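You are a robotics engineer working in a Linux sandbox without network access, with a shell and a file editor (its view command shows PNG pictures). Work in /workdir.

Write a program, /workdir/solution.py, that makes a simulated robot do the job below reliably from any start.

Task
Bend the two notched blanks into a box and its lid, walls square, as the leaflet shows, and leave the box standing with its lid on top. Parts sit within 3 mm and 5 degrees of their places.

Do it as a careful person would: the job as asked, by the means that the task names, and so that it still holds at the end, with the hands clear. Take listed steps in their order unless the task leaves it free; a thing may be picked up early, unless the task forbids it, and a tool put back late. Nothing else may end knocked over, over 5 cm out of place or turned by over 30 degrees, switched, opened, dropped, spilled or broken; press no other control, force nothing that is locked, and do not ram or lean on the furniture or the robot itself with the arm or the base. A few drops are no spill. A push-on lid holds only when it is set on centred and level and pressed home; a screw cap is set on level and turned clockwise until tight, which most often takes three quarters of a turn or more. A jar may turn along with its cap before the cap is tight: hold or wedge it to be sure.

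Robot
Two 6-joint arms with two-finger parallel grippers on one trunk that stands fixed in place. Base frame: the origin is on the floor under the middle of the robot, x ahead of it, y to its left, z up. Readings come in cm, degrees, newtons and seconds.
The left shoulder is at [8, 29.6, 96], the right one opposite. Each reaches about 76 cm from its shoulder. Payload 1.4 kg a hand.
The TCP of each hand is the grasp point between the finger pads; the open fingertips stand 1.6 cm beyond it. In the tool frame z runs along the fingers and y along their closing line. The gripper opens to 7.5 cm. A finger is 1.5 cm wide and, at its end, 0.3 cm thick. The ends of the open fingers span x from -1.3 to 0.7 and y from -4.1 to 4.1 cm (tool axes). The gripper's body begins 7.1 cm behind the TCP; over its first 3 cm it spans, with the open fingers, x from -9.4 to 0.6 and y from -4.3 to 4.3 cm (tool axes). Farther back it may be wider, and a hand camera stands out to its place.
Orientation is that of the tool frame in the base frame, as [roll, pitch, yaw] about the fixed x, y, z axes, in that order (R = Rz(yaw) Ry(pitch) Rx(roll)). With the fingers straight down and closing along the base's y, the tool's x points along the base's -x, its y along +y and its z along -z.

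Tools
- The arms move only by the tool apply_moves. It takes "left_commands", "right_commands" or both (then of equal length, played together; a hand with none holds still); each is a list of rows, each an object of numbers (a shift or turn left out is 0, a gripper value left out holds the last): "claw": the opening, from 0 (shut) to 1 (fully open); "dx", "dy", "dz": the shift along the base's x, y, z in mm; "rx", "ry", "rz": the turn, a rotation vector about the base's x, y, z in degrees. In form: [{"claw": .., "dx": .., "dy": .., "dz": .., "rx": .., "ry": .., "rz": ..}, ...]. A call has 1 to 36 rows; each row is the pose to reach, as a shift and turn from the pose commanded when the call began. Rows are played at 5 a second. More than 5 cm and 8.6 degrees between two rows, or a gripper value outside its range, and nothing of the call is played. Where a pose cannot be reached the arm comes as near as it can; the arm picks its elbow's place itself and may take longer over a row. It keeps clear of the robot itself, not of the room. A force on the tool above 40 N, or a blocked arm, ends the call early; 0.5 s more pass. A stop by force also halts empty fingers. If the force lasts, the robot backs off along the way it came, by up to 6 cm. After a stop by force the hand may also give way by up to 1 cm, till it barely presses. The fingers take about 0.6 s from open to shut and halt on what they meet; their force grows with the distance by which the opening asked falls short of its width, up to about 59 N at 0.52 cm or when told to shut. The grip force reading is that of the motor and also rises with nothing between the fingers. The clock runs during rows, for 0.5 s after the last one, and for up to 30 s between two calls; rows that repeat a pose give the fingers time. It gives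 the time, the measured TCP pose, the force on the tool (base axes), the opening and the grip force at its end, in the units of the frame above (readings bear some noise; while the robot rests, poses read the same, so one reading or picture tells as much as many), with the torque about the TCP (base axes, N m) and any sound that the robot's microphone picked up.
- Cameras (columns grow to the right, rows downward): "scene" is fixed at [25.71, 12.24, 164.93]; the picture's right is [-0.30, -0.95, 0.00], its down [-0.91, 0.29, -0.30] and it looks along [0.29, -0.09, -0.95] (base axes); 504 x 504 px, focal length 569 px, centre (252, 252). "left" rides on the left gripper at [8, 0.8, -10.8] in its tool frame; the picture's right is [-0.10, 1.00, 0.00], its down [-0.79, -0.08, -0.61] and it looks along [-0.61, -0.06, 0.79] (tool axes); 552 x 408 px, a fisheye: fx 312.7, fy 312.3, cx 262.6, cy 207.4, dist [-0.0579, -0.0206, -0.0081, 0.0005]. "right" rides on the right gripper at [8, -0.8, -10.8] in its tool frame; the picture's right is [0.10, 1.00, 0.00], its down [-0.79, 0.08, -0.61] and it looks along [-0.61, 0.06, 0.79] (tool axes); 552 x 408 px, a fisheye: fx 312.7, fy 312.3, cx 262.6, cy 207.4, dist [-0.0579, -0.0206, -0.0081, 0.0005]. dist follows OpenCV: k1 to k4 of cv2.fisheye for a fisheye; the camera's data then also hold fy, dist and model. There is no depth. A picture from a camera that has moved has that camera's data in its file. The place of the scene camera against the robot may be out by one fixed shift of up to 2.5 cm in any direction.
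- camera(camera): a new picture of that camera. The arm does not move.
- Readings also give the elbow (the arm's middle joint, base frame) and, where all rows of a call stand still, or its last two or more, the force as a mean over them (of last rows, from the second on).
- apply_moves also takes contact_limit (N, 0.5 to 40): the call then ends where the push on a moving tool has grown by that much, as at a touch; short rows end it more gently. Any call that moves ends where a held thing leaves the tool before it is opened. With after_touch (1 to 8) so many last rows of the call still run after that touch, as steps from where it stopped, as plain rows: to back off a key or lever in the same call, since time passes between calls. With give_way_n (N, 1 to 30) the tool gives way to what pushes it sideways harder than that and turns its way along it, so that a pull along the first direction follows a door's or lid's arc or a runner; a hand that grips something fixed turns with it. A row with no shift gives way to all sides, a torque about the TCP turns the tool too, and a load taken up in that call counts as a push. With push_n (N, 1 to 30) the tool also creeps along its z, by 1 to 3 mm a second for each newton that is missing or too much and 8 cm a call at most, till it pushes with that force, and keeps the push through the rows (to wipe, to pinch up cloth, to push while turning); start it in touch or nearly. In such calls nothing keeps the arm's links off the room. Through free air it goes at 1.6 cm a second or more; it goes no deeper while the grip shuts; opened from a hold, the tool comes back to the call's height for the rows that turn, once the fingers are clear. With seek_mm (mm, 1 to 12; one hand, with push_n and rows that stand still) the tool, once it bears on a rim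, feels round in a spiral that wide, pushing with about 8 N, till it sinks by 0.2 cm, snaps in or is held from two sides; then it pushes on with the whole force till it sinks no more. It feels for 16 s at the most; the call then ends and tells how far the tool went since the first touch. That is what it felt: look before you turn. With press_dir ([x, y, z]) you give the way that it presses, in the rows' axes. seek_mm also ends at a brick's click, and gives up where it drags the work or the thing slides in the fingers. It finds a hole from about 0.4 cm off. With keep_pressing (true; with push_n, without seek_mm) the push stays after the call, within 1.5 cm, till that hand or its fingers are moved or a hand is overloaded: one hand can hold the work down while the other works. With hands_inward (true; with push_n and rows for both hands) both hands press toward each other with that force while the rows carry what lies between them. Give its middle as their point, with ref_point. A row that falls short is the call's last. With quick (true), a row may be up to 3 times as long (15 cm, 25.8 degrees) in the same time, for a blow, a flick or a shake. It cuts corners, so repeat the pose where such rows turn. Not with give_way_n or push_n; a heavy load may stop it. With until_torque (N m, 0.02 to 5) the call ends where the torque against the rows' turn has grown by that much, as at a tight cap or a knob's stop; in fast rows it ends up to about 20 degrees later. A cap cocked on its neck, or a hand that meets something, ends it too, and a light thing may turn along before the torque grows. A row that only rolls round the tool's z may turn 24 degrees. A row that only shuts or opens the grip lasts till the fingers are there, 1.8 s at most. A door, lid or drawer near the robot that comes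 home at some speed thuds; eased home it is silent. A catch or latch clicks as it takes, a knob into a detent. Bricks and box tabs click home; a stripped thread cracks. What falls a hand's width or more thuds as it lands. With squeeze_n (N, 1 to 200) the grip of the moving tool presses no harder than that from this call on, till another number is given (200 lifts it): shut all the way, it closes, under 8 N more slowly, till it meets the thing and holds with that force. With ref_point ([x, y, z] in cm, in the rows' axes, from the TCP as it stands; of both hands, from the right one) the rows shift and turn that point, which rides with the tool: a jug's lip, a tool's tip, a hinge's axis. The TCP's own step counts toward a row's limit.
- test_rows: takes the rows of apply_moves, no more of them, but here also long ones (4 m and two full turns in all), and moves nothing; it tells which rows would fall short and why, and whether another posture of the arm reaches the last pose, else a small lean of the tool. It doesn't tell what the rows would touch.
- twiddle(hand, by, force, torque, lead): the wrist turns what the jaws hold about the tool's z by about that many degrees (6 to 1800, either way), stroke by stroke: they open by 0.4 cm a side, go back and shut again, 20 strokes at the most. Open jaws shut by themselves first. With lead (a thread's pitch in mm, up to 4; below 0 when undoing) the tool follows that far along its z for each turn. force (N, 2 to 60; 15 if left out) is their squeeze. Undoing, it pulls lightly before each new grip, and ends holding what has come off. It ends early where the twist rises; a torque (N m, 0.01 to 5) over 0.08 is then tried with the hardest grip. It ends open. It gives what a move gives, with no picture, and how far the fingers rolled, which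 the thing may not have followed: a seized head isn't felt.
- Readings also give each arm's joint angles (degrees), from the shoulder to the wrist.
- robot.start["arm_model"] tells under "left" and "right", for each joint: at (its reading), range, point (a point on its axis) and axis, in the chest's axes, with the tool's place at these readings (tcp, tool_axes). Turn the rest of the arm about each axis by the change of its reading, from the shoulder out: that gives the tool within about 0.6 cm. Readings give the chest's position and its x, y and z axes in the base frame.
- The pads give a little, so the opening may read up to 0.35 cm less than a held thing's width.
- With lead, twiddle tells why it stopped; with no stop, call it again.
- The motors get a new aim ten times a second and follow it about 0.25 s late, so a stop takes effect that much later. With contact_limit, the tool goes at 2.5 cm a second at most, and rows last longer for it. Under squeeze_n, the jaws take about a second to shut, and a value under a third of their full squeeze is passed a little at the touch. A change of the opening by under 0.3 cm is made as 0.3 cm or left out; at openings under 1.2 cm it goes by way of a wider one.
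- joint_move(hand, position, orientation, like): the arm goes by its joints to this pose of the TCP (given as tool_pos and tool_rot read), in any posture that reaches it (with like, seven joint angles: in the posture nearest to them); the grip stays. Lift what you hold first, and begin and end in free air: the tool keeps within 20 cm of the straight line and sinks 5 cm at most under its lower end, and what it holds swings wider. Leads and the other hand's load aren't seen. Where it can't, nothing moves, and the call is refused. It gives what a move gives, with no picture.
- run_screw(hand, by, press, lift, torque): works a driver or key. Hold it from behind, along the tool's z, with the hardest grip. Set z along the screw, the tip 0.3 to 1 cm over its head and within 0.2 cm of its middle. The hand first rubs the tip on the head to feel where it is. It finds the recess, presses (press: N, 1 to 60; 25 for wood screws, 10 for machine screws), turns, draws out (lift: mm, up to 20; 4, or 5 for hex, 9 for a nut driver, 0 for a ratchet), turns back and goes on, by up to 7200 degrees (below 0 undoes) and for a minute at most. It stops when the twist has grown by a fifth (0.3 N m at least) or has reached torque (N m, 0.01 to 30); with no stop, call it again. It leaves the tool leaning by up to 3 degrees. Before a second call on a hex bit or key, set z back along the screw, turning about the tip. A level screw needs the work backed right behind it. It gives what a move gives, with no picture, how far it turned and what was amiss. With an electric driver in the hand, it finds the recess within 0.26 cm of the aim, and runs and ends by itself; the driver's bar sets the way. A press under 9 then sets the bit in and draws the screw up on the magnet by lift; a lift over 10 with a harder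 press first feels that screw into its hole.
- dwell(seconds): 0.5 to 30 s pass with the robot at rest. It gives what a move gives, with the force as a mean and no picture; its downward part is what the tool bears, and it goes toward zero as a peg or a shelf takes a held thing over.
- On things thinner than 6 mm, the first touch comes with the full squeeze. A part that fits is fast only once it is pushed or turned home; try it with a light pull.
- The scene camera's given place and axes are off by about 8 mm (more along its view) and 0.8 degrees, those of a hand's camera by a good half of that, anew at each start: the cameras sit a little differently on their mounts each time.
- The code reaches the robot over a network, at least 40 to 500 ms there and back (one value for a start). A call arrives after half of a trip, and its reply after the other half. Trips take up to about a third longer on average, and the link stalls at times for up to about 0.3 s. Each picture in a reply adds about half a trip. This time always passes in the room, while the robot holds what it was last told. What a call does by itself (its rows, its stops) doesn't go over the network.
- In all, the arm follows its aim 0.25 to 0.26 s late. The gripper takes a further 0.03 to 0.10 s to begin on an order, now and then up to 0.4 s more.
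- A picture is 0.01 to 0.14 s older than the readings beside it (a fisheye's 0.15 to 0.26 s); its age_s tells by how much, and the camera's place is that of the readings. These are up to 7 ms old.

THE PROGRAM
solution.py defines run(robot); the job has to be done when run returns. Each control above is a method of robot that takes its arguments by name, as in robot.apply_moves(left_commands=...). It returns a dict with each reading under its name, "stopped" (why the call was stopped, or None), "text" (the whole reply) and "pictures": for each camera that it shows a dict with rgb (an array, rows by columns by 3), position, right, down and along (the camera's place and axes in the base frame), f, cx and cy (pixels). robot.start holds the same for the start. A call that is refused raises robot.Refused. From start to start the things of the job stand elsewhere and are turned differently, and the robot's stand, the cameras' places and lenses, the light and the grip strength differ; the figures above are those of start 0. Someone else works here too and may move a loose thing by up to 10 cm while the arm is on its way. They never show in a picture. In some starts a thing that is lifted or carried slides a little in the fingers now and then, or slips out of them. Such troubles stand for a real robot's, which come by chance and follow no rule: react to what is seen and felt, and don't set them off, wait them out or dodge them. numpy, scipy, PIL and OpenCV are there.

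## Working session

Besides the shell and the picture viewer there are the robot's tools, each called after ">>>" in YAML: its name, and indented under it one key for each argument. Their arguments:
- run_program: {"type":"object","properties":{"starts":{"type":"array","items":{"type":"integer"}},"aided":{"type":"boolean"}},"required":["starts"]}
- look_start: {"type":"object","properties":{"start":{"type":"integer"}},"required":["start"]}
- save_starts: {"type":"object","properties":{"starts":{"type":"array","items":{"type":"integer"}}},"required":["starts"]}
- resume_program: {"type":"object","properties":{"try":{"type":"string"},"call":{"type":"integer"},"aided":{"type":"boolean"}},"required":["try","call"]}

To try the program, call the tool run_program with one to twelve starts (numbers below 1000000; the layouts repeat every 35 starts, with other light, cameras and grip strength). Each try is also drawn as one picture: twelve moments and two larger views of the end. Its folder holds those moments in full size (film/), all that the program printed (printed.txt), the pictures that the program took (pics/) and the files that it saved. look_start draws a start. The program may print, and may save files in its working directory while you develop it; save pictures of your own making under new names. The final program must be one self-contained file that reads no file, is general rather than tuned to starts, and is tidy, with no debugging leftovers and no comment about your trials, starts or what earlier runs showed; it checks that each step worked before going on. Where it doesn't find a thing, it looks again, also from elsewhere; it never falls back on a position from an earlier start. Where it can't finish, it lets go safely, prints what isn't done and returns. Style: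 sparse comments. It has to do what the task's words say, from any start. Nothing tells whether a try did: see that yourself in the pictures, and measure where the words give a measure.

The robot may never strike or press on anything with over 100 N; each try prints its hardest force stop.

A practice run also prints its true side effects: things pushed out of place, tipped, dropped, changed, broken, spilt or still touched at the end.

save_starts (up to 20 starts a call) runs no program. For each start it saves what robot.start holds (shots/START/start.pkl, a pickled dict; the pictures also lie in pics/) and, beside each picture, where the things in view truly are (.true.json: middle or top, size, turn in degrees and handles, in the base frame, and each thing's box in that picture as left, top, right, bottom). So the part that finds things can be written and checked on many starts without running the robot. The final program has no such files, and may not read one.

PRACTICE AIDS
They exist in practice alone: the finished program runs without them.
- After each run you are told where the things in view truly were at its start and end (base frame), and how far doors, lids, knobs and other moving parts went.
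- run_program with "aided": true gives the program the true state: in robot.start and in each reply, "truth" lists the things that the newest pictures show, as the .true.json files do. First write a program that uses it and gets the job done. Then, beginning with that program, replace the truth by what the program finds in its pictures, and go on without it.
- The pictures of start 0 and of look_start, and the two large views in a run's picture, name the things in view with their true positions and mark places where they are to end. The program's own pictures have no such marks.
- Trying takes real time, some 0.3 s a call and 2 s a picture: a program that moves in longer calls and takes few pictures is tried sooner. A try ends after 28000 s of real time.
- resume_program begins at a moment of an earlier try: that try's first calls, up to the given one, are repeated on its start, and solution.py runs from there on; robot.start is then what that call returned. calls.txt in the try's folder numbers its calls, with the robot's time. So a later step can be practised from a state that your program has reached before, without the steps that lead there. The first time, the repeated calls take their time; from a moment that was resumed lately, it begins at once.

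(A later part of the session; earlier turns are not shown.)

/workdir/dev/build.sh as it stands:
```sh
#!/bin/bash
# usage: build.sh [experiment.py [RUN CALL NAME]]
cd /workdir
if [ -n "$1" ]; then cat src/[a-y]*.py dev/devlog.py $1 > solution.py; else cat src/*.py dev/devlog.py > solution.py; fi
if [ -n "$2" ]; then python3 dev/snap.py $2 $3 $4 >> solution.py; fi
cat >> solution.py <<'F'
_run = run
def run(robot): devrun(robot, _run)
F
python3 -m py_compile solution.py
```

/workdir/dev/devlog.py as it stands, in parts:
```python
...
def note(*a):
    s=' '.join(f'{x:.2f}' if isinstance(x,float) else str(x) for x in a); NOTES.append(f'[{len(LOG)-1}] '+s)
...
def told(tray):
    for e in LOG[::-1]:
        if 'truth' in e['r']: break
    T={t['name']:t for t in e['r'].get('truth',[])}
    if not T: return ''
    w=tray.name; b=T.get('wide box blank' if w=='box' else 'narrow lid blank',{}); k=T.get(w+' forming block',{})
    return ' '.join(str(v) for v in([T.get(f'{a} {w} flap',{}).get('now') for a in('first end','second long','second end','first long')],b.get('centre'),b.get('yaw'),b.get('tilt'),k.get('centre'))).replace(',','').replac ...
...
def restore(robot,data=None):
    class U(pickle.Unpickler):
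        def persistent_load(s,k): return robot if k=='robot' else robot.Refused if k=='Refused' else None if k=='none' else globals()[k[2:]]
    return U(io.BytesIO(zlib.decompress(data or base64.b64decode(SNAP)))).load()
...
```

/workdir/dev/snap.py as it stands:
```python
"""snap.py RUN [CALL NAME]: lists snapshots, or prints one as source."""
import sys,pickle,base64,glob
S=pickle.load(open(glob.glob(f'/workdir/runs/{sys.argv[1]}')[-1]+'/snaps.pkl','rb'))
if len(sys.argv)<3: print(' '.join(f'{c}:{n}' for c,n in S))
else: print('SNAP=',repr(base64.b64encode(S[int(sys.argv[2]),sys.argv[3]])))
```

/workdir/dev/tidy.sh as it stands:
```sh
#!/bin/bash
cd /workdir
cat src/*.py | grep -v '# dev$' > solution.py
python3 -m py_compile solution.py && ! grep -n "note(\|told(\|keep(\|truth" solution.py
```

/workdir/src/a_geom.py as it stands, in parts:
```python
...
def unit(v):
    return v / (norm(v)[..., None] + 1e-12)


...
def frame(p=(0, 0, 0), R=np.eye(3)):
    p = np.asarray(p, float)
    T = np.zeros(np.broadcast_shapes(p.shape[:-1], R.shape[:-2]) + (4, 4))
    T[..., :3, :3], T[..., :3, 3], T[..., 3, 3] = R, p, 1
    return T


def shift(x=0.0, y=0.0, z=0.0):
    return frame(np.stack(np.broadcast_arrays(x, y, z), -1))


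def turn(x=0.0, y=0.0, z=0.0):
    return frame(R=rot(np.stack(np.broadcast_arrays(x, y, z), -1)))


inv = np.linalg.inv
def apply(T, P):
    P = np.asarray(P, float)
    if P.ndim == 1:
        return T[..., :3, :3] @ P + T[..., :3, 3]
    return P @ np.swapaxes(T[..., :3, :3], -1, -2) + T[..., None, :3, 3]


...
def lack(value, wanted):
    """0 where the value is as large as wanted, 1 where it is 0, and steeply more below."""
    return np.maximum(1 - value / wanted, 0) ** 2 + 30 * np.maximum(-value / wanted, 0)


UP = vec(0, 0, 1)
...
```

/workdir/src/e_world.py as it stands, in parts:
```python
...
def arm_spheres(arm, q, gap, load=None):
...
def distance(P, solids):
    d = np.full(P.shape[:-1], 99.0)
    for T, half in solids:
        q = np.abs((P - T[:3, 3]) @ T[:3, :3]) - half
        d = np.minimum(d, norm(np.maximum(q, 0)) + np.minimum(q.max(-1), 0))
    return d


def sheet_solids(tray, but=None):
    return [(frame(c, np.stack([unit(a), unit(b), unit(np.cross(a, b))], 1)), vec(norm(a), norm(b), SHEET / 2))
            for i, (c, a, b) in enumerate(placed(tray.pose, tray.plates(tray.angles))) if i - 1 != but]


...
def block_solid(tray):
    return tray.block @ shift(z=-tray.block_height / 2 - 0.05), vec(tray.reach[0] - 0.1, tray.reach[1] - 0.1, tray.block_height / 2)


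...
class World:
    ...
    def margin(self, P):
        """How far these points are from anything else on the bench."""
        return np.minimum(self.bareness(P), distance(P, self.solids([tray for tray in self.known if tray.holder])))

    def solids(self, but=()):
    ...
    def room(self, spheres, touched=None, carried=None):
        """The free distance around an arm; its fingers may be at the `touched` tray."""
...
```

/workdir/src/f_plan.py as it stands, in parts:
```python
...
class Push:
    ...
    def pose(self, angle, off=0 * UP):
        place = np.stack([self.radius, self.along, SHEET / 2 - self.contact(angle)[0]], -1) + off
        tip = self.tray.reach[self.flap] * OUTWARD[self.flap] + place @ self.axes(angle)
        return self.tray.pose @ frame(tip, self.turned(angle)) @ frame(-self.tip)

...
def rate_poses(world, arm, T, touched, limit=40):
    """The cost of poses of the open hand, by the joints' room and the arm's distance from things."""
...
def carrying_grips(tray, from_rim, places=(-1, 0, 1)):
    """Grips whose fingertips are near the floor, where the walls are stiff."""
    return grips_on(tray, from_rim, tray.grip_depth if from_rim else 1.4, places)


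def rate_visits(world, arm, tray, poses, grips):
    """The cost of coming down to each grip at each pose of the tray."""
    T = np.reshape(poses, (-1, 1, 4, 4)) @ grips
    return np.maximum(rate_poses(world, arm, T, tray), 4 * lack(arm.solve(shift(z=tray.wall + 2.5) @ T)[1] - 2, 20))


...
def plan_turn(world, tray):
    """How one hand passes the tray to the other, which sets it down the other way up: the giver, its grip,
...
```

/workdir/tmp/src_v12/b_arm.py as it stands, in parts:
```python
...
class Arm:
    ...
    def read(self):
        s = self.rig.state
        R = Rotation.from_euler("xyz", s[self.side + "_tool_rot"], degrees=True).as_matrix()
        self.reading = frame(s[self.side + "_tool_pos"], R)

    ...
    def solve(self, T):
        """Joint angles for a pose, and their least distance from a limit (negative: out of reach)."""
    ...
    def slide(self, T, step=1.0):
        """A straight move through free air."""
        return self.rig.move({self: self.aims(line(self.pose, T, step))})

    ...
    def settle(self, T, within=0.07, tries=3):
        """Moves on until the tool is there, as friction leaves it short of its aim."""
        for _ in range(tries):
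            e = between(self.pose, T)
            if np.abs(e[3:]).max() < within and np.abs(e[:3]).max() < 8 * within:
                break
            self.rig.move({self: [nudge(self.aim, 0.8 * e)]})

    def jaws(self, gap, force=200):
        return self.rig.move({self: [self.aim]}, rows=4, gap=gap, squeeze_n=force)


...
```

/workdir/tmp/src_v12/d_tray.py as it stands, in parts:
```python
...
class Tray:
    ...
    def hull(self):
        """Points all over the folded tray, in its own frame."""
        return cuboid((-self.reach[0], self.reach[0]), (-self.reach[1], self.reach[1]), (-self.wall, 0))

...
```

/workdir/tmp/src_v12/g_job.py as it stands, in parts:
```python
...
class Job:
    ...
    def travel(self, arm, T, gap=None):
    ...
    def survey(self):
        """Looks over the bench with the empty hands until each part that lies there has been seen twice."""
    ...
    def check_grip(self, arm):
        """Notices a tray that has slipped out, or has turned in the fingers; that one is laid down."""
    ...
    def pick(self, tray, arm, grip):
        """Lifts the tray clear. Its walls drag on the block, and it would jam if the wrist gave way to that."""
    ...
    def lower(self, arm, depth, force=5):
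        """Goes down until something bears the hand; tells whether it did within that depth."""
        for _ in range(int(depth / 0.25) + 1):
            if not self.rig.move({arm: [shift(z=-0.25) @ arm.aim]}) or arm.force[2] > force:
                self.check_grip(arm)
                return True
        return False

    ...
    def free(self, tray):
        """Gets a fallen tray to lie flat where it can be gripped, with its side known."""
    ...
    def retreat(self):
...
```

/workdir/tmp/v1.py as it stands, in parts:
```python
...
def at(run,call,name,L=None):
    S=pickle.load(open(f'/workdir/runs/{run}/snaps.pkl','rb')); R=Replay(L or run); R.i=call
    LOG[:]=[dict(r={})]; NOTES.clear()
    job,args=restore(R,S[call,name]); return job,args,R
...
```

```bash
cd /workdir; grep -v " see \|lift" runs/084_start23/notes.txt | cut -c1-190 | head -70
```

```text
[0]   cheapest set the box down 1.13
[0]   cheapest turn the box over 13.07
[6]   grasp 542 21.90 [-1.26  0.58 -0.2 ] [90.4 90.5 90.7 90.6] [48.5 19.8 80.5] 12.0 180 [48.5 19.8 78.2]
[17]   picked 2.09 0.18 [ 0.31 -0.08 -1.95] [90.4 90.7 90.7 90.7] [48.7 19.7 86.1] 12.0 180 [48.5 19.8 78.2]
[17]   cheapest set the box down 1.15
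[17]   cheapest turn the box over 13.49
[17]   travel left [24.3  8.7  2.4  4.8  4.   2.5  4.   5.9  8.1  7.7 25.2 13.3  1.7  1.6  2.1  2.2  8.5] [7. 7. 7. 7. 7. 6. 5. 4. 5. 5. 7.]
[19] meet [[0.87, -0.41, -0.26], [0.28, -0.0, 0.96], [-0.39, -0.91, 0.11]] [90.4 90.8 90.7 90.8] [49.9 7.1 88.1] 18.0 97 [48.5 19.8 78.2]
[25] TROUBLE the box slipped in the left hand [91.8 90.8 90.7 90.8] [58.9 -9.1 76.0] 34.0 0 [48.5 19.8 78.2]
[25]   travel left [ 3.7  9.9 11.8 11.4 12.  14.  13.4 14.4 18.3 17.4  9.3 18.4]
[34]   fallen? 17.12 [59.1 -9.4 77.3] 32 3
[34]   fallen? 15.04 [58.6 -9.  77.7] 34 1
[34]   fallen? 14.29 [58.8 -9.  77.5] 40 2
[34]   fallen? 13.37 [58.7 -9.4 77.7] 31 10
[34]   choose [241. 270. 260. 238. 258. 238.]
[38] box [58.91 -9.36 79.17] 32.89 [90. 90. 89. 90.]
[38] lid [45.54 -1.34 78.64] -9.42 [87. 90. 88. 91.]
[38]   lid on? -4.13 0.53 [90.3 90.7 90.1 91.5] [45.5 -1.2 79.0] -9.0 180 [45.5 -1.1 77.5]
[38]   cheapest feel the box 0.18
[38]   cheapest feel the box 0.18
[51]   felt box True [91.8 90.8 90.7 90.8] [58.9 -9.1 76.0] 34.0 0 [48.5 19.8 78.2]
[51]   cheapest reach the box 1.20
[51]   cheapest carry the lid to the box 2.45
[59]   grasp 586 25.20 [-0.52 -0.35  0.05] [90.3 90.7 90.1 91.5] [45.6 -1.2 79.1] -9.0 180 [45.5 -1.1 77.5]
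[67]   picked 1.70 0.37 [-0.47 -0.14 -1.45] [90.3 90.8 90.1 91.5] [45.8 -1.1 83.0] -9.0 179 [45.5 -1.1 77.5]
[67]   cheapest carry the lid to the box 1.58
[67]   travel right [20.2  8.5  8.6 10.4 10.4  9.3 10.5 11.6 13.3 13.6 11.3 12.8 10.6 10.7  8.5  8.7 31.2 32.5] [5. 6. 5. 5. 5. 5. 5. 6. 6. 9. 8.]
[71]   over [True] 0.10 ] [61.8 -15.1 86.7] 31 ] [58.9 -9.1 76.0] 34.
[71]   travel right [  2.4   5.4   9.4   4.5   6.   10.2   6.    7.5 109.5   8.7   5.1   7.2] [6.]
[74]   over [True, True] 0.08 ] [60.7 -13.7 85.1] 28 ] [58.9 -9.1 76.0] 34.
[74] TROUBLE the right hand cannot reach [91.8 90.8 90.7 90.8] [58.9 -9.1 76.0] 34.0 0 [48.5 19.8 78.2] | [90.3 90.9 90.1 91.5] [60.7 -13.7 85.1] 28.0 157 [45.5 -1.1 77.5]
[75]   travel right [1.1 2.7 4.2 4.3 5.  2.8 4.2 6.1 8.1 8.1 3.4] [7. 8. 9. 9.]
[80] box [58.92 -9.35 75.49] 34.11 [90. 90. 89. 91.]
[80] lid [ 40.71 -17.95  86.98] -0.37 [87. 90. 89. 90.]
[80]   lid on? 7.89 0.76 [90.3 90.9 90.1 91.6] [40.7 -17.8 87.2] 0.0 179 [45.5 -1.1 77.5]
[80]   cheapest set the lid down 4.33
[81]   travel right [10.3 11.3 12.8 12.1 13.3 12.5 13.8 15.7 17.7 15.7 13.3 14.7  7.5  7.5  7.9  8.5  7.   7. ] [8. 2. 2. 2. 2. 2. 2. 2. 2.]
[95]   landed [-3.84 -0.51  5.94] [ 0.05  0.14  0.23  0.05  0.02 -0.22] [90.3 91.0 90.1 91.8] [54.2 -25.6 78.2] 15.0 180 -
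[98]   set down [ 54.12 -26.11  77.52] 14.80 [90.3 91.0 90.1 91.8] [54.2 -25.6 78.2] 15.0 180 -
[106]   cheapest reach the lid 0.99
[106]   cheapest carry the lid to the box 4.13
[114]   grasp 584 24.90 [ 0.74 -0.28  2.42] [90.3 91.0 90.1 91.8] [54.3 -25.8 78.2] 15.0 180 -
[122]   picked 1.64 1.06 [-0.21  0.   -1.49] [90.3 91.0 90.1 91.8] [54.6 -25.7 82.1] 15.0 179 -
[122]   cheapest carry the lid to the box 1.65
[122]   travel right [ 7.9  9.   9.2 10.9 10.9  9.8 10.7 11.9 13.4 13.4 10.9 12.2 13.  13.4 10.9 11.2 15.4 15.9] [4. 5. 6.]
[125]   over [True] 0.09 ] [60.6 -16.3 85.8] 30 ] [58.9 -9.1 76.0] 34.
[125]   travel right [2.4 3.9 5.6 4.7 6.  6.8 8.6 7.2 9.  8.7 4.8 6.9] [7.]
[128]   over [True, True] 0.08 ] [59.6 -13.7 84.2] 31 ] [58.9 -9.1 76.0] 34.
[128]   travel right [ 1.   3.7  5.6  4.3  5.9  7.4 11.4  7.1  9.1  8.8  5.5] [5.]
[131]   over [True, True, True] 0.09 ] [58.9 -10.4 83.7] 33 ] [58.9 -9.1 76.0] 34.
[134]   entry [ 0.13 -0.04  0.05  0.19 -0.1   0.04] [-4. -1. -0.] ] [59.2 -10.5 82.0] 32 ] [58.9 -9.1 76.0] 34.
[136]   entry [ 0.23 -0.01  0.19  0.04  0.04  0.07] [-5. -2.  0.] ] [60.0 -9.9 82.0] 32. ] [59.3 -8.9 76.0] 33.
[139]   entry [ 0.29 -0.48  0.21  0.14  0.06 -0.01] [5. 1. 3.] ] [60.3 -9.4 81.3] 33. ] [59.7 -8.7 76.0] 34.
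[142]   entry [-0.22  0.15  0.01 -0.07  0.06  0.05] [-2. -1. -0.] ] [59.7 -8.6 81.3] 34. ] [59.4 -8.3 76.0] 34.
[145]   entry [-0.    0.31  0.1  -0.16 -0.1  -0.22] [ 4.  1. -1.] ] [59.0 -7.9 80.2] 34. ] [59.2 -7.9 76.0] 34.
[154]   home 0.44 [90.4 91.2 90.1 91.9] [59.3 -7.7 79.7] 34.0 179 [45.5 -1.1 77.5] [91.8 90.8 90.7 90.8] [59.2 -7.9 76.0] 34.0 0 [48.5 19.8 78.2]
[164]   lid on? 0.07 0.50 [90.4 91.2 90.1 91.9] [59.3 -7.7 79.7] 34.0 180 [45.5 -1.1 77.5]
```

View /workdir/runs/084_start23/film.png

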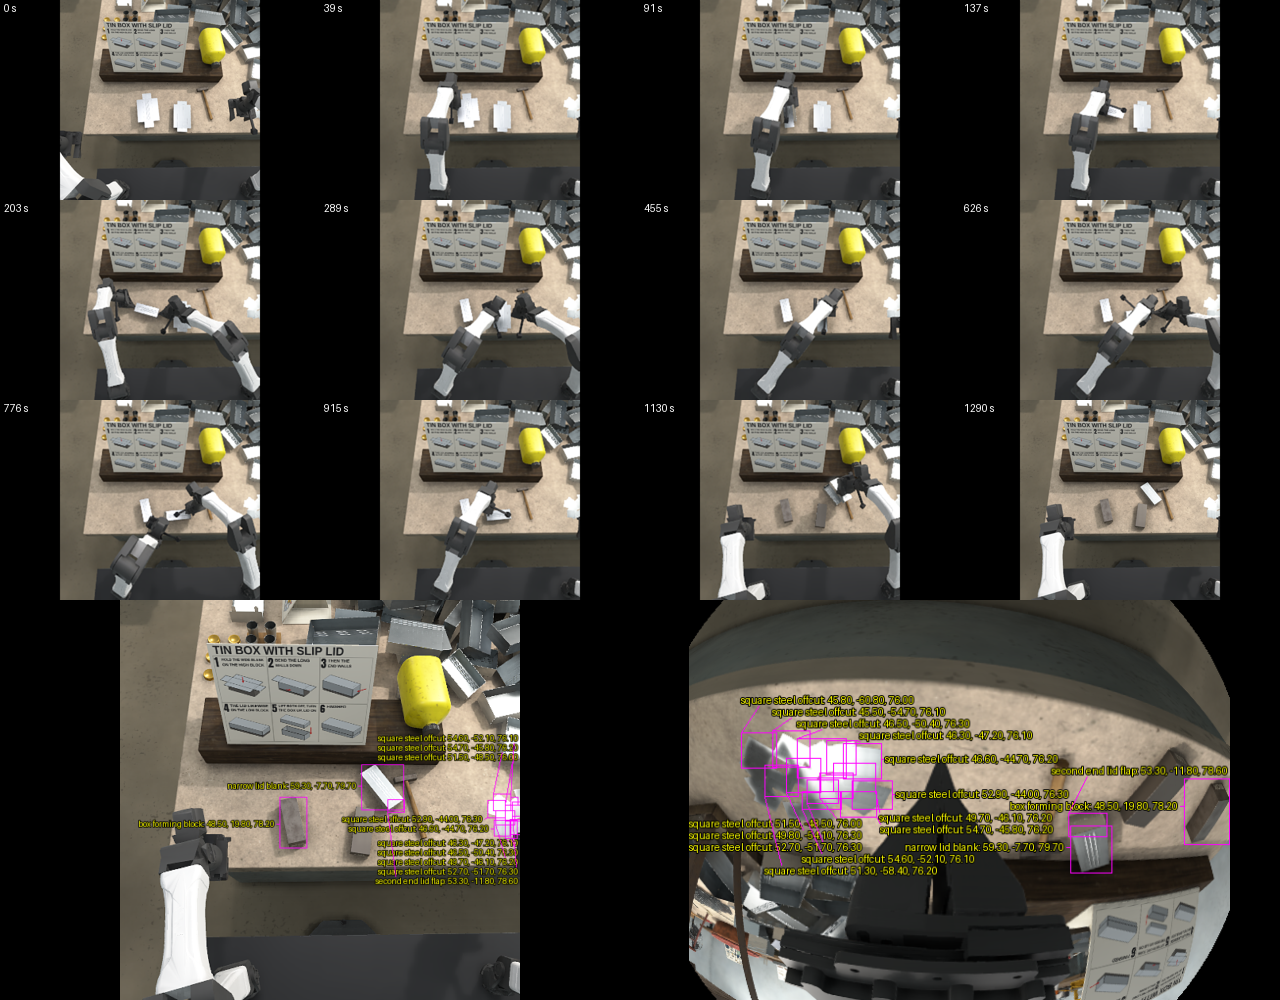

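```bash
cd /workdir; cat > dev/x23.py <<'F'
CAP=260
def rest(job):
    for attempt in range(1, 4):
        try:
            job.retreat(); job.survey(); job.free(job.box)
            note('FREE', job.box.rim_up, job.box.pose[:3,3], told(job.box))
            return print("Done")
        except job.troubles as trouble:
            print(f"Looking again: {trouble}."); note('TROUBLE', trouble, told(job.box), '|', told(job.lid))
def run(robot):
    job,args=restore(robot)
    tray=job.box; w=job.world
    job.pick(tray, *plan_turn(job.world, tray)[:2])
    arm=tray.holder
    x,y,yaw,roll=(v.ravel() for v in np.meshgrid(np.arange(42,58,2.),np.arange(-5,35,2.),np.arange(-180,180,15),(-80,80)))
    P=shift(x,y,w.bench+4.6)@turn(z=yaw)@turn(x=roll)@shift(z=1.8)
    T=P@inv(tray.seat)
    c=rate_poses(w,arm,T,tray)+rate_poses(w,arm,T@shift(z=-5),tray)+6*lack(w.margin(apply(P,tray.hull()[::4])*(1,1,0)+UP*w.bench).min(-1),4)
    k=c.argmin(); note('side',float(c[k]),x[k],y[k],yaw[k],roll[k])
    job.travel(arm,T[k]); arm.settle(T[k]); note('there',told(tray))
    arm.jaws(6.2); note('open',told(tray))
    arm.slide(T[k]@shift(z=-5),0.4); note('out',told(tray))
    arm.slide(shift(z=6)@arm.pose)
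    arm.jaws(0)
    try: job.check_grip(arm)
    except Trouble as t: note('TROUBLE', t, told(tray))
    rest(job)
F
dev/build.sh dev/x23.py 083_start23 556 turn_over
```

```text
(no output)
```

>>> resume_program:
  try: "083_start23"
  call: 556
  aided: true

```text
start 23: the program ran to its end; ended at 1135 s after 73 calls; force stops 0; side effects: none; picture: runs/085_start23/film.png
truly, at the start (base frame, cm): 
truly, at the end (base frame, cm): wide box blank middle [56.6, -5.9, 76.0], turned -87.0 degrees; narrow lid blank middle [45.5, -1.2, 79.0], turned -9.0 degrees; box forming block middle [48.5, 19.8, 78.2], turned 12.0 degrees; first long lid flap middle [45.1, -4.0, 77.9], turned to 91.5 degrees (shut 0.0, open 90.0); second long box flap middle [53.9, -6.0, 77.8], turned to 90.8 degrees (shut 0.0, open 90.0); lid forming block middle [45.5, -1.1, 77.5], turned -9.0 degrees; first end box flap middle [56.9, -12.9, 77.8], turned to 90.4 degrees (shut 0.0, open 90.0); second long lid flap middle [46.0, 1.7, 77.9], turned to 90.6 degrees (shut 0.0, open 90.0); second end lid flap middle [38.4, 0.0, 77.9], turned to 90.1 degrees (shut 0.0, open 90.0); first long box flap middle [59.2, -5.7, 77.8], turned to 91.2 degrees (shut 0.0, open 90.0); second end box flap middle [56.2, 1.1, 77.8], turned to 90.7 degrees (shut 0.0, open 90.0); small tapping hammer middle [53.6, -17.7, 76.9], turned -170.0 degrees; lid middle [72.0, -21.1, 91.2], turned 93.0 degrees; tin box leaflet middle [79.1, 18.5, 99.0], turned -91.0 degrees; timber baulk middle [78.4, 10.5, 80.5], turned 89.0 degrees; square steel offcut middle [52.9, -44.0, 76.3], turned 160.0 degrees
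truly, parts that move: first long lid flap turns from 0 (shut) to 90 (open) degrees: 91.5 at the start, 91.5 to 91.5 on the way, 91.5 at the end; second long lid flap turns from 0 (shut) to 90 (open) degrees: 90.7 at the start, 90.6 to 90.7 on the way, 90.6 at the end; second end lid flap turns from 0 (shut) to 90 (open) degrees: 90.1 at the start, 90.1 to 90.1 on the way, 90.1 at the end; first long box flap turns from 0 (shut) to 90 (open) degrees: 90.6 at the start, 90.6 to 91.2 on the way, 91.2 at the end; second end box flap turns from 0 (shut) to 90 (open) degrees: 90.7 at the start, 90.7 to 90.7 on the way, 90.7 at the end; second long box flap turns from 0 (shut) to 90 (open) degrees: 90.5 at the start, 90.5 to 90.8 on the way, 90.8 at the end; first end box flap turns from 0 (shut) to 90 (open) degrees: 90.4 at the start, 90.4 to 90.4 on the way, 90.4 at the end; first end lid flap turns from 0 (shut) to 90 (open) degrees: 90.3 at the start, 90.3 to 90.3 on the way, 90.3 at the end
Done
```

```bash
cd /workdir; grep -v " see \|lift" runs/085_start23/notes.txt | cut -c1-190 | head -70
```

```text
[0]   cheapest set the box down 1.13
[0]   cheapest turn the box over 13.07
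[6]   grasp 542 22.10 [-2.13  0.78  0.23] [- 90.5 90.7 90.6] [48.5 19.8 80.5] 12.0 180 [48.5 19.8 78.2]
[17]   picked 2.08 0.07 [ 0.63 -0.05 -1.57] [- 90.6 90.7 90.7] [48.6 19.7 86.1] 12.0 180 [48.5 19.8 78.2]
[17] side 38.31 56.00 -5.00 -60 80
[17]   travel left [ 34.5  24.    8.9  19.8   6.5   7.2   6.1   8.3  10.7  10.3  35.3  23.3   3.8   4.1   4.5   4.8 138.  135.6] [7. 7. 6. 5. 4. 2. 2. 3. 4. 5. 5. 3.]
[22] there [- 90.8 90.7 90.9] [54.8 -5.3 81.5] -62.0 97 [48.5 19.8 78.2]
[23] open [- 90.8 90.7 91.2] [56.8 -5.0 77.4] -83.0 31 [48.5 19.8 78.2]
[24] out [- 90.8 90.7 91.2] [56.5 -5.0 76.0] -87.0 0 [48.5 19.8 78.2]
[29] TROUBLE the box slipped in the left hand [- 90.8 90.7 91.2] [56.5 -5.0 76.0] -87.0 0 [48.5 19.8 78.2]
[30]   travel left [25.9 24.9  7.2 22.8  7.1 15.2  6.4  7.4  4.3  3.9 23.2  4.4]
[40]   fallen? 19.74 [56.6 -5.2 77.4] -87 2
[40]   choose [319. 303.]
[44]   cheapest feel the box 0.27
[44]   cheapest feel the box 0.27
[57]   felt box True [90.4 90.8 90.7 91.2] [56.5 -5.0 76.0] -87.0 0 [48.5 19.8 78.2]
[57]     shove? 2 -8.80 left 11.00 2.06 2.52 7.75
[57]     shove? 2 -8.80 right 8.00 2.51 3.72 2.70
[57]     shove? 0 -8.80 left 1.00 1.95 3.19 2.67
[57]     shove? 0 -8.80 right 1.00 1.95 3.19 4.22
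[57]     shove? 2 4.00 left 11.00 2.06 2.52 3.70
[57]     shove? 2 4.00 right 11.00 2.06 2.52 4.26
[57]     shove? 0 4.00 left 1.00 1.95 3.19 6.01
[57]     shove? 0 4.00 right 1.00 1.95 3.19 3.33
[57]     shove? 1 0.00 left 1.00 3.06 5.17 6.17
[57]     shove? 1 0.00 right 1.00 3.06 5.17 4.89
[57]     shove? 3 0.00 left 1.00 4.79 9.26 7.01
[57]     shove? 3 0.00 right 1.00 4.79 9.26 6.18
[57]   cheapest push the box free 2.67
[63]   shoved left [ 0.05 -1.    0.  ] [90.4 90.8 90.7 91.2] [56.6 -5.9 76.0] -87.0 0 [48.5 19.8 78.2]
[73]   cheapest reach the box 24.82
[73] FREE True [56.56 -6.1  75.56] [90.4 90.8 90.7 91.2] [56.6 -5.9 76.0] -87.0 0 [48.5 19.8 78.2]
```

```bash
cd /workdir; python3 dev/snap.py 085_start23; sed -n 1,40p tmp/v1.py | head -40; grep -n "def lack" -A4 src/*.py; cat src/d_tray.py | sed -n 1,110p
```

```text
0:pick 32:survey 65:survey
import sys
exec(open('/workdir/dev/tools.py').read())
exec(open('/workdir/dev/devlog.py').read())
def at(run,call,name,L=None):
    S=pickle.load(open(f'/workdir/runs/{run}/snaps.pkl','rb')); R=Replay(L or run); R.i=call
    LOG[:]=[dict(r={})]; NOTES.clear()
    job,args=restore(R,S[call,name]); return job,args,R
def truth_after(L,i,tray):
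    w=tray.name; out=[None]*4
    for e in L[i:]:
        T={t['name']:t for t in e['r'].get('truth',[])}
        for k,a in enumerate(('first end','second long','second end','first long')):
            if out[k] is None: out[k]=T.get(f'{a} {w} flap',{}).get('now')
    return out
if __name__=='__main__':
  for run in sys.argv[1:]:
    L=load(run); S=list(pickle.load(open(f'/workdir/runs/{run}/snaps.pkl','rb')))
    for (c0,n0),(c,n) in zip(S,S[1:]):
        if n0=='press_home' and n=='survey':
            out=[]
            for sig in (2.5,12):
                job,_,R=at(run,c,n,L); tray=job.lid if job.box.formed else job.box
                for f in ENDS: job.world.swing(tray,f,88,sig)
                try: job.survey()
                except BaseException as e: out.append(repr(e)[:30])
                out.append((tray.angles[[0,2]].round().tolist(),job.world.flap_doubt(tray)[[0,2]].round(1).tolist()))
            print(run,c,tray.name,*out,truth_after(L,c,tray)[::2])
src/a_geom.py:85:def lack(value, wanted):
src/a_geom.py-86-    """0 where the value is as large as wanted, 1 where it is 0, and steeply more below."""
src/a_geom.py-87-    return np.maximum(1 - value / wanted, 0) ** 2 + 30 * np.maximum(-value / wanted, 0)
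src/a_geom.py-88-
src/a_geom.py-89-


# ---------------------------------------------------------------- the blanks

SHEET = 0.07
FAR, LEFT, NEAR, RIGHT = range(4)
LONG, ENDS = [LEFT, RIGHT], [NEAR, FAR]
STEEP, SQUARE = 51, 86.5  # the jaws slide off walls that are less than steep
OUTWARD = np.array([(1, 0, 0), (0, 1, 0), (-1, 0, 0), (0, -1, 0)], float)
HINGE = np.cross(UP, OUTWARD)


class Tray:
    """A blank: its floor is the x-y plane of `pose`, and its four flaps fold toward -z."""

    def __init__(self, name, length, width, wall, block_height):
        self.name, self.wall, self.block_height = name, wall, block_height
        self.reach = vec(length, width, length, width) / 2
        self.span = vec(width, length, width, length) / 2
        self.angles = np.zeros(4)
        self.seat = self.holder = self.vacated = self.home = None
        self.resting = None  # the end flap that lies on the block, after the blank has shifted along it
        self.side_known, self.lost, self.formed = True, False, False
        self.pressings = np.zeros(4)  # how often each wall has been pressed against the block
        self.tippy = wall < 3  # whether its floor has to be held down while an end wall is pressed home
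        self.torque = 6.8 * self.span  # N cm that bend each flap, about
        self.bearable = np.minimum(2.4 * self.span * wall, 33)  # newtons; pressed harder, a fingertip digs in
        self.grip_depth = 0.4 + 0.6 * wall
        rows = []
        for i, span in enumerate(self.span):
            for u in np.arange(0.25 - span, span - 0.2, 0.25):
                rows += [(i, u, wall, 0), (i, u, 0, 2)]
            rows += [(i, s * span, r, s) for r in np.arange(0.3, wall - 0.15, 0.2) for s in (-1, 1)]
        rows = np.array(sorted(rows, key=lambda row: (row[0], row[3])))
        self.flap, self.u, self.r = rows[:, 0].astype(int), rows[:, 1], rows[:, 2]
        self.kind = rows[:, 3].astype(int)
        self.edge = 4 * self.flap + self.kind + 1

    @property
    def pose(self):
        return self.seat if self.holder is None else self.holder.pose @ self.seat

    @pose.setter
    def pose(self, T):
        self.seat = T if self.holder is None else inv(self.holder.pose) @ T

    @property
    def folded(self):
        return self.angles.min() > 80

    @property
    def open_ends(self):
        return [flap for flap in ENDS if not self.pressings[flap] or self.angles[flap] < SQUARE - 2 * self.pressings[flap]]

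    @property
    def crosswise(self):
        return abs(abs(heading(self.pose)) - 90) < 33

    @property
    def rim_up(self):
        """In a hand: whether its rim would be up with the fingers pointing down."""
        return self.seat[2, 2] < 0 if self.holder is None else self.seat[2, 2] > 0

    @property
    def block(self):
        """The pose of the top of its forming block."""
        return self.pose if self.vacated is None else self.vacated

    def lose(self):
        """It has left its block and may have come to rest in any way."""
        self.vacated, self.side_known, self.lost = self.block, False, True

    def face(self, rim):
        """The frame of its floor or of its rim, with z pointing away from the tray."""
        return shift(z=-self.wall) @ turn(x=180) if rim else np.eye(4)

    def axes(self, angles):
        """Each flap's direction from its hinge, and its outer normal."""
        c, s = np.cos(np.radians(angles))[:, None], np.sin(np.radians(angles))[:, None]
        return c * OUTWARD - s * UP, s * OUTWARD + c * UP

    def points(self, angles):
        i = self.flap
        return self.reach[i, None] * OUTWARD[i] + self.u[:, None] * HINGE[i] + self.r[:, None] * self.axes(angles)[0][i]

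    def plates(self, angles):
        """Middle and half sides of the floor and the flaps."""
        way = self.axes(angles)[0] * self.wall / 2
        return [(0 * UP, self.reach[0] * OUTWARD[0], self.reach[1] * OUTWARD[1])] + [
            (self.reach[i] * OUTWARD[i] + way[i], way[i], self.span[i] * HINGE[i]) for i in range(4)]

    def hull(self):
        """Points all over the folded tray, in its own frame."""
        return cuboid((-self.reach[0], self.reach[0]), (-self.reach[1], self.reach[1]), (-self.wall, 0))

    def block_plates(self):
        x, y, z = (self.reach[0] - 0.1) * OUTWARD[0], (self.reach[1] - 0.1) * OUTWARD[1], UP * (self.block_height / 2 - 0.05)
        middle = -UP * (self.block_height / 2 + 0.05)
        return [(middle + s * n, a, b) for n, a, b in ((x, y, z), (y, x, z), (z, x, y)) for s in (-1, 1)]


def placed(T, plates):
    return [(apply(T, c), T[:3, :3] @ a, T[:3, :3] @ b) for c, a, b in plates]


def blocked(Q, plates, slack):
    """Which of these points, in camera axes, lie behind one of the plates."""
    hit, distance = np.zeros(len(Q), bool), np.linalg.norm(Q, axis=1)
    for c, a, b in plates:
        n = unit(np.cross(a, b))
```

```bash
cd /workdir; cat > tmp/t12.py <<'F'
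exec(open('/workdir/tmp/v1.py').read().split("if __name__")[0])
job,a,R=at('085_start23',65,'survey'); w=job.world; t=job.box
print(t.pose.round(2), t.angles, w.bench, w.baulk[:3,3])
grips,c=carrying_grips(t,True)
for arm in job.rig.arms:
    T=t.pose@grips; q,room=arm.solve(T); sp=arm_spheres(arm,q,7.5)
    cost=c+rate_visits(w,arm,t,t.pose,grips)[0]; k=np.argsort(cost)[:3]
    print(arm.side,cost[k],room[k],w.room(sp,t)[k])
    P,r=sp
    for kk in k[:1]:
        for nm,s in (('fixed',w.solids(w.trays)),('lid',sheet_solids(w.lid)+[block_solid(w.lid)]),('own',sheet_solids(t)),('blk',[block_solid(t)])):
            d=(distance(P[kk],s)-r); d[:36]+=9*(nm=='own'); print('  ',nm,d.min().round(2),d.argmin())
        print('  bench',(P[kk][:,2]-w.bench-np.where(r>1,1,-.8)-r).min())
F
python3 tmp/t12.py
```

```text
[[ 0.05 -1.   -0.06 56.44]
 [-1.   -0.05  0.   -6.22]
 [-0.01  0.06 -1.   75.56]
 [ 0.    0.    0.    1.  ]] [90.48 89.65 88.86 90.74] 75.57827361555243 [68.5   0.   76.18]
left [42.04 49.38 56.7 ] [-3.68 -4.81 -5.92] [-0.92 -1.3  -1.08]
   fixed 4.39 52
   lid -0.92 23
   own 2.32 40
   blk 8.42 44
  bench 0.2531110755313648
right [29.6  30.11 30.8 ] [5.64 5.66 5.49] [0.12 0.11 0.11]
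   fixed 1.74 52
   lid 0.21 0
   own 0.84 40
   blk 22.41 0
  bench 0.11723797226323995
```

```bash
cd /workdir; python3 - <<'F'
s=open('dev/x23.py').read()
s=s.replace("np.arange(42,58,2.),np.arange(-5,35,2.),np.arange(-180,180,15),(-80,80)","np.arange(36,58,2.),np.arange(-5,42,2.),np.arange(-180,180,15),(-72,72,-66,66)")
s=s.replace("P=shift(x,y,w.bench+4.6)","P=shift(x,y,w.bench+4.4)")
s=s.replace("""    arm.jaws(6.2); note('open',told(tray))
    arm.slide(T[k]@shift(z=-5),0.4)""","""    job.lower(arm,3,3); note('low',told(tray))
    arm.jaws(5.9); note('open',told(tray))
    arm.slide(frame(-4*unit(arm.pose[:3,2]*(1,1,0)))@arm.pose,0.25)""")
open('dev/x23.py','w').write(s)
F
dev/build.sh dev/x23.py 083_start23 556 turn_over
```

```text
(no output)
```

>>> resume_program:
  try: "083_start23"
  call: 556
  aided: true

```text
start 23: the program ran to its end; ended at 1170 s after 90 calls; force stops 0; side effects: none; picture: runs/086_start23/film.png
truly, at the start (base frame, cm): 
truly, at the end (base frame, cm): wide box blank middle [53.2, 32.1, 76.0], turned -35.0 degrees; narrow lid blank middle [45.6, -1.2, 79.1], turned -9.0 degrees; first long box flap middle [54.7, 34.3, 77.8], turned to 90.9 degrees (shut 0.0, open 90.0); second long box flap middle [51.7, 29.9, 77.8], turned to 90.9 degrees (shut 0.0, open 90.0); second end box flap middle [47.4, 36.1, 77.8], turned to 90.7 degrees (shut 0.0, open 90.0); first end box flap middle [58.9, 28.1, 77.8], turned to 90.4 degrees (shut 0.0, open 90.0); box forming block middle [48.5, 19.8, 78.2], turned 12.0 degrees; square steel offcut middle [46.6, -44.7, 76.2], turned 174.0 degrees; square steel offcut middle [46.3, -47.2, 76.1], turned 104.0 degrees; square steel offcut middle [46.5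, -50.4, 76.3], turned 118.0 degrees; square steel offcut middle [49.7, -46.1, 76.2], turned 148.0 degrees; square steel offcut middle [52.9, -44.0, 76.3], turned 160.0 degrees; square steel offcut middle [45.5, -54.7, 76.1], turned 143.0 degrees; square steel offcut middle [51.5, -48.5, 76.0], turned 111.0 degrees; tin box leaflet middle [79.1, 18.5, 99.0], turned -91.0 degrees; second long lid flap middle [46.0, 1.7, 77.9], turned to 90.7 degrees (shut 0.0, open 90.0)
truly, parts that move: first long lid flap turns from 0 (shut) to 90 (open) degrees: 91.5 at the start, 91.5 to 91.5 on the way, 91.5 at the end; second long lid flap turns from 0 (shut) to 90 (open) degrees: 90.7 at the start, 90.7 to 90.7 on the way, 90.7 at the end; second end lid flap turns from 0 (shut) to 90 (open) degrees: 90.1 at the start, 90.1 to 90.1 on the way, 90.1 at the end; first long box flap turns from 0 (shut) to 90 (open) degrees: 90.6 at the start, 90.6 to 90.9 on the way, 90.9 at the end; second end box flap turns from 0 (shut) to 90 (open) degrees: 90.7 at the start, 90.7 to 90.7 on the way, 90.7 at the end; second long box flap turns from 0 (shut) to 90 (open) degrees: 90.5 at the start, 90.5 to 90.9 on the way, 90.9 at the end; first end box flap turns from 0 (shut) to 90 (open) degrees: 90.4 at the start, 90.4 to 90.4 on the way, 90.4 at the end; first end lid flap turns from 0 (shut) to 90 (open) degrees: 90.3 at the start, 90.3 to 90.3 on the way, 90.3 at the end
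Done
```

```bash
cd /workdir; grep -v " see \|lift" runs/086_start23/notes.txt | cut -c1-190 | head -50
```

```text
[0]   cheapest set the box down 1.13
[0]   cheapest turn the box over 13.07
[5]   grasp 542 22.10 [-2.04  0.9   0.11] [- 90.5 90.7 90.6] [48.5 19.8 80.5] 12.0 180 [48.5 19.8 78.2]
[16]   picked 2.11 0.10 [ 0.74 -0.31 -1.55] [- 90.6 90.7 90.7] [48.6 19.7 86.1] 12.0 180 [48.5 19.8 78.2]
[16] side 0.33 50.00 39.00 -30 66
[16]   travel left [37.8 27.6 17.1 21.1  6.   6.8  6.1  7.6  9.9  9.7 11.1  9.1  3.8  4.1  4.7  5.   3.   3.2] [7. 7. 3. 2. 2. 1. 2. 2. 2. 2. 2. 1.]
[21] there [- 90.7 90.7 90.8] [49.4 37.6 81.0] -31.0 114 [48.5 19.8 78.2]
[28] low [- 90.8 90.7 90.9] [49.5 37.7 79.9] -30.0 113 [48.5 19.8 78.2]
[29] open [- 90.8 90.7 90.9] [49.4 37.6 79.7] -29.0 109 [48.5 19.8 78.2]
[30] out [- 90.8 90.7 90.9] [50.7 35.5 78.9] -31.0 91 [48.5 19.8 78.2]
[35] TROUBLE the box slipped in the left hand [- 90.8 90.7 90.9] [54.5 33.8 78.7] -30.0 91 [48.5 19.8 78.2]
[45]   fallen? 25.96 [54.9 34.9 78.7] -29 88
[45]   fallen? 25.67 [54.5 34.7 79. ] -25 87
[45]   fallen? 24.51 [55.4 35.3 78.3] -29 88
[45]   fallen? 24.50 [55.  35.2 78.8] -26 83
[45]   fallen? 23.90 [54.9 34.6 78.8] -33 84
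[45]   fallen? 22.56 [54.9 34.3 79.1] -37 88
[45]   choose [435. 437. 437. 447. 443. 435.]
[49]   cheapest tip the box over 3.76
[49]   cheapest tip the box over 3.76
[73]   fallen? 30.66 [53.  31.8 77.5] 146 4
[73]   choose [410. 384.]
[77]   cheapest feel the box 0.00
[77]   cheapest feel the box 0.00
[90]   felt box True [90.4 90.9 90.7 90.9] [53.2 32.1 76.0] -35.0 0 [48.5 19.8 78.2]
[90]   cheapest reach the box 0.84
[90] FREE True [53.3  32.   75.27] [90.4 90.9 90.7 90.9] [53.2 32.1 76.0] -35.0 0 [48.5 19.8 78.2]
```

```bash
cd /workdir; cp -r src tmp/src_v13; dev/tidy.sh; python3 -m pyflakes solution.py 2>&1 | head; wc solution.py; cp solution.py tmp/tidy_v2.py; grep -n "#" solution.py | grep -iv "^[0-9]*:# ---" | wc -l; grep -n -i "trial\|start [0-9]\|debug\|open(\|pickle" solution.py | head; sed -n 1,22p solution.py
```

```text
python3.13: No module named pyflakes
  2234  14885 115848 solution.py
33
"""Folds two tin blanks over their blocks, turns the box up and puts the lid on it."""
import re
from collections import namedtuple
from contextlib import suppress

import cv2
import numpy as np
from scipy.ndimage import map_coordinates, maximum_filter1d
from scipy.spatial.distance import cdist
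from scipy.spatial.transform import Rotation

# Lengths are in cm, angles in degrees, poses are 4 x 4 matrices. Most helpers also take stacks of them.


class Trouble(Exception):
    """A step went wrong."""


def vec(*v):
    return np.array(v, float)
```

>>> run_program:
  starts: [24,25,26]

```text
start 24: the program ran to its end; ended at 178 s after 102 calls; force stops 0; side effects: none; picture: runs/087_start24/film.png
truly, at the start (base frame, cm): 
truly, at the end (base frame, cm): wide box blank middle [41.8, 10.2, 80.4], turned 4.0 degrees; narrow lid blank middle [39.0, -2.0, 79.0], turned 8.0 degrees; first long lid flap middle [39.5, -5.8, 78.4], turned to 37.0 degrees (shut 0.0, open 90.0); lid forming block middle [39.0, -1.9, 77.5], turned 8.0 degrees; second long lid flap middle [38.5, 1.8, 78.4], turned to 36.9 degrees (shut 0.0, open 90.0); second end box flap middle [33.1, 9.5, 80.4], turned to 0.0 degrees (shut 0.0, open 90.0); second end lid flap middle [30.8, -3.2, 79.0], turned to 0.0 degrees (shut 0.0, open 90.0); first long box flap middle [42.2, 5.7, 80.4], turned to 0.0 degrees (shut 0.0, open 90.0); first end lid flap middle [47.2, -0.8, 79.0], turned to 0.0 degrees (shut 0.0, open 90.0); box forming block middle [41.8, 10.2, 78.2], turned 4.0 degrees; second long box flap middle [41.5, 14.7, 80.4], turned to 0.0 degrees (shut 0.0, open 90.0); first end box flap middle [50.6, 10.9, 80.4], turned to 0.0 degrees (shut 0.0, open 90.0); small tapping hammer middle [43.6, -27.7, 76.9], turned -170.0 degrees; tin box leaflet middle [69.0, 0.3, 99.0], turned -91.0 degrees; timber baulk middle [68.2, -7.7, 80.5], turned 89.0 degrees
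truly, parts that move: first long lid flap turns from 0 (shut) to 90 (open) degrees: 0 at the start, 0 to 37 on the way, 37 at the end; second long lid flap turns from 0 (shut) to 90 (open) degrees: 0 at the start, 0 to 36.9 on the way, 36.9 at the end; second end lid flap turns from 0 (shut) to 90 (open) degrees: 0 at the start, 0 to 0 on the way, 0 at the end; second end box flap turns from 0 (shut) to 90 (open) degrees: 0 at the start, 0 to 0 on the way, 0 at the end; first long box flap turns from 0 (shut) to 90 (open) degrees: 0 at the start, 0 to 0 on the way, 0 at the end; first end lid flap turns from 0 (shut) to 90 (open) degrees: 0 at the start, 0 to 0 on the way, 0 at the end; second long box flap turns from 0 (shut) to 90 (open) degrees: 0 at the start, 0 to 0 on the way, 0 at the end; first end box flap turns from 0 (shut) to 90 (open) degrees: 0 at the start, 0 to 0 on the way, 0 at the end
Looking again: the left arm was stopped on its way.
Looking again: the left arm was stopped on its way.
Looking again: the left arm was stopped on its way.
Looking again: the left arm was stopped on its way.
Looking again: the left arm was stopped on its way.
Looking again: the left arm was stopped on its way.
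Looking again: the left arm was stopped on its way.
Looking again: the left arm was stopped on its way.
Looking again: the left arm was stopped on its way.
Looking again: the left arm was stopped on its way.
Not done: the walls of the box are not all bent square; the walls of the lid are not all bent square; the lid is not seen to be on the standing box

start 25: the program ran to its end; ended at 1658 s after 846 calls; force stops 0; side effects: none; picture: runs/087_start25/film.png
truly, at the start (base frame, cm): 
truly, at the end (base frame, cm): narrow lid blank middle [49.5, 22.0, 79.7], turned -59.0 degrees; second end lid flap middle [45.7, 28.2, 78.6], turned to 90.3 degrees (shut 0.0, open 90.0); second end box flap middle [45.7, 28.0, 77.8], turned to 90.8 degrees (shut 0.0, open 90.0); first long lid flap middle [47.0, 20.5, 78.6], turned to 91.9 degrees (shut 0.0, open 90.0); second long box flap middle [47.1, 20.7, 77.8], turned to 91.9 degrees (shut 0.0, open 90.0); second long lid flap middle [51.9, 23.5, 78.6], turned to 90.8 degrees (shut 0.0, open 90.0); lid forming block middle [43.5, -14.6, 77.5], turned -22.0 degrees; square steel offcut middle [41.6, -59.7, 76.2], turned 174.0 degrees; small tapping hammer middle [48.6, -32.6, 76.9], turned -170.0 degrees; square steel offcut middle [41.3, -62.2, 76.1], turned 104.0 degrees; square steel offcut middle [44.8, -61.1, 76.2], turned 148.0 degrees; square steel offcut middle [47.9, -59.0, 76.3], turned 160.0 degrees; first end lid flap middle [53.2, 15.8, 78.6], turned to 91.3 degrees (shut 0.0, open 90.0); first end box flap middle [52.9, 16.0, 77.8], turned to 90.4 degrees (shut 0.0, open 90.0); square steel offcut middle [41.5, -65.4, 76.3], turned 118.0 degrees; lid middle [66.7, -36.3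, 91.2], turned 94.0 degrees
truly, parts that move: second long lid flap turns from 0 (shut) to 90 (open) degrees: 0 at the start, 0 to 90.8 on the way, 90.8 at the end; first long lid flap turns from 0 (shut) to 90 (open) degrees: 0 at the start, 0 to 93.6 on the way, 91.9 at the end; second end lid flap turns from 0 (shut) to 90 (open) degrees: 0 at the start, 0 to 90.3 on the way, 90.3 at the end; first end lid flap turns from 0 (shut) to 90 (open) degrees: 0 at the start, 0 to 91.8 on the way, 91.3 at the end; first long box flap turns from 0 (shut) to 90 (open) degrees: 91 at the start, 91 to 91.8 on the way, 91.8 at the end; first end box flap turns from 0 (shut) to 90 (open) degrees: 90.4 at the start, 90.4 to 90.4 on the way, 90.4 at the end; second long box flap turns from 0 (shut) to 90 (open) degrees: 90.5 at the start, 90.5 to 91.9 on the way, 91.9 at the end; second end box flap turns from 0 (shut) to 90 (open) degrees: 90.8 at the start, 90.7 to 90.8 on the way, 90.8 at the end
Done: the box stands with its lid on.

start 26: the program ran to its end; ended at 1208 s after 717 calls; force stops 0; side effects: none; picture: runs/087_start26/film.png
truly, at the start (base frame, cm): 
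truly, at the end (base frame, cm): narrow lid blank middle [49.0, -11.8, 79.7], turned 0.0 degrees; square steel offcut middle [46.6, -49.7, 76.2], turned 174.0 degrees; square steel offcut middle [46.3, -52.2, 76.1], turned 104.0 degrees; second end lid flap middle [41.7, -11.8, 78.6], turned to 89.2 degrees (shut 0.0, open 90.0); second end box flap middle [42.0, -11.9, 77.8], turned to 90.5 degrees (shut 0.0, open 90.0); square steel offcut middle [49.7, -51.1, 76.2], turned 148.0 degrees; first long lid flap middle [49.0, -14.7, 78.6], turned to 91.1 degrees (shut 0.0, open 90.0); square steel offcut middle [46.5, -55.4, 76.3], turned 118.0 degrees; square steel offcut middle [52.9, -49.0, 76.3], turned 160.0 degrees; second long box flap middle [49.0, -14.5, 77.8], turned to 92.4 degrees (shut 0.0, open 90.0); square steel offcut middle [51.5, -53.5, 76.0], turned 111.0 degrees; square steel offcut middle [45.5, -59.7, 76.1], turned 143.0 degrees; square steel offcut middle [54.7, -50.8, 76.2], turned 137.0 degrees; box forming block middle [53.7, 17.4, 78.2], turned 27.0 degrees; second long lid flap middle [49.0, -8.8, 78.6], turned to 90.0 degrees (shut 0.0, open 90.0); first long box flap middle [49.0, -9.2, 77.8], turned to 91.3 degrees (shut 0.0, open 90.0)
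truly, parts that move: second long lid flap turns from 0 (shut) to 90 (open) degrees: 0 at the start, 0 to 90 on the way, 90 at the end; first long lid flap turns from 0 (shut) to 90 (open) degrees: 0 at the start, 0 to 91.1 on the way, 91.1 at the end; second end box flap turns from 0 (shut) to 90 (open) degrees: 90.5 at the start, 90.5 to 90.5 on the way, 90.5 at the end; first end lid flap turns from 0 (shut) to 90 (open) degrees: 0 at the start, 0 to 90.3 on the way, 90.1 at the end; first long box flap turns from 0 (shut) to 90 (open) degrees: 90.2 at the start, 90.2 to 91.3 on the way, 91.3 at the end; second end lid flap turns from 0 (shut) to 90 (open) degrees: 0 at the start, 0 to 89.2 on the way, 89.2 at the end; second long box flap turns from 0 (shut) to 90 (open) degrees: 91.3 at the start, 91.2 to 92.4 on the way, 92.4 at the end; first end box flap turns from 0 (shut) to 90 (open) degrees: 90.8 at the start, 90.8 to 90.8 on the way, 90.8 at the end
Done: the box stands with its lid on.
```

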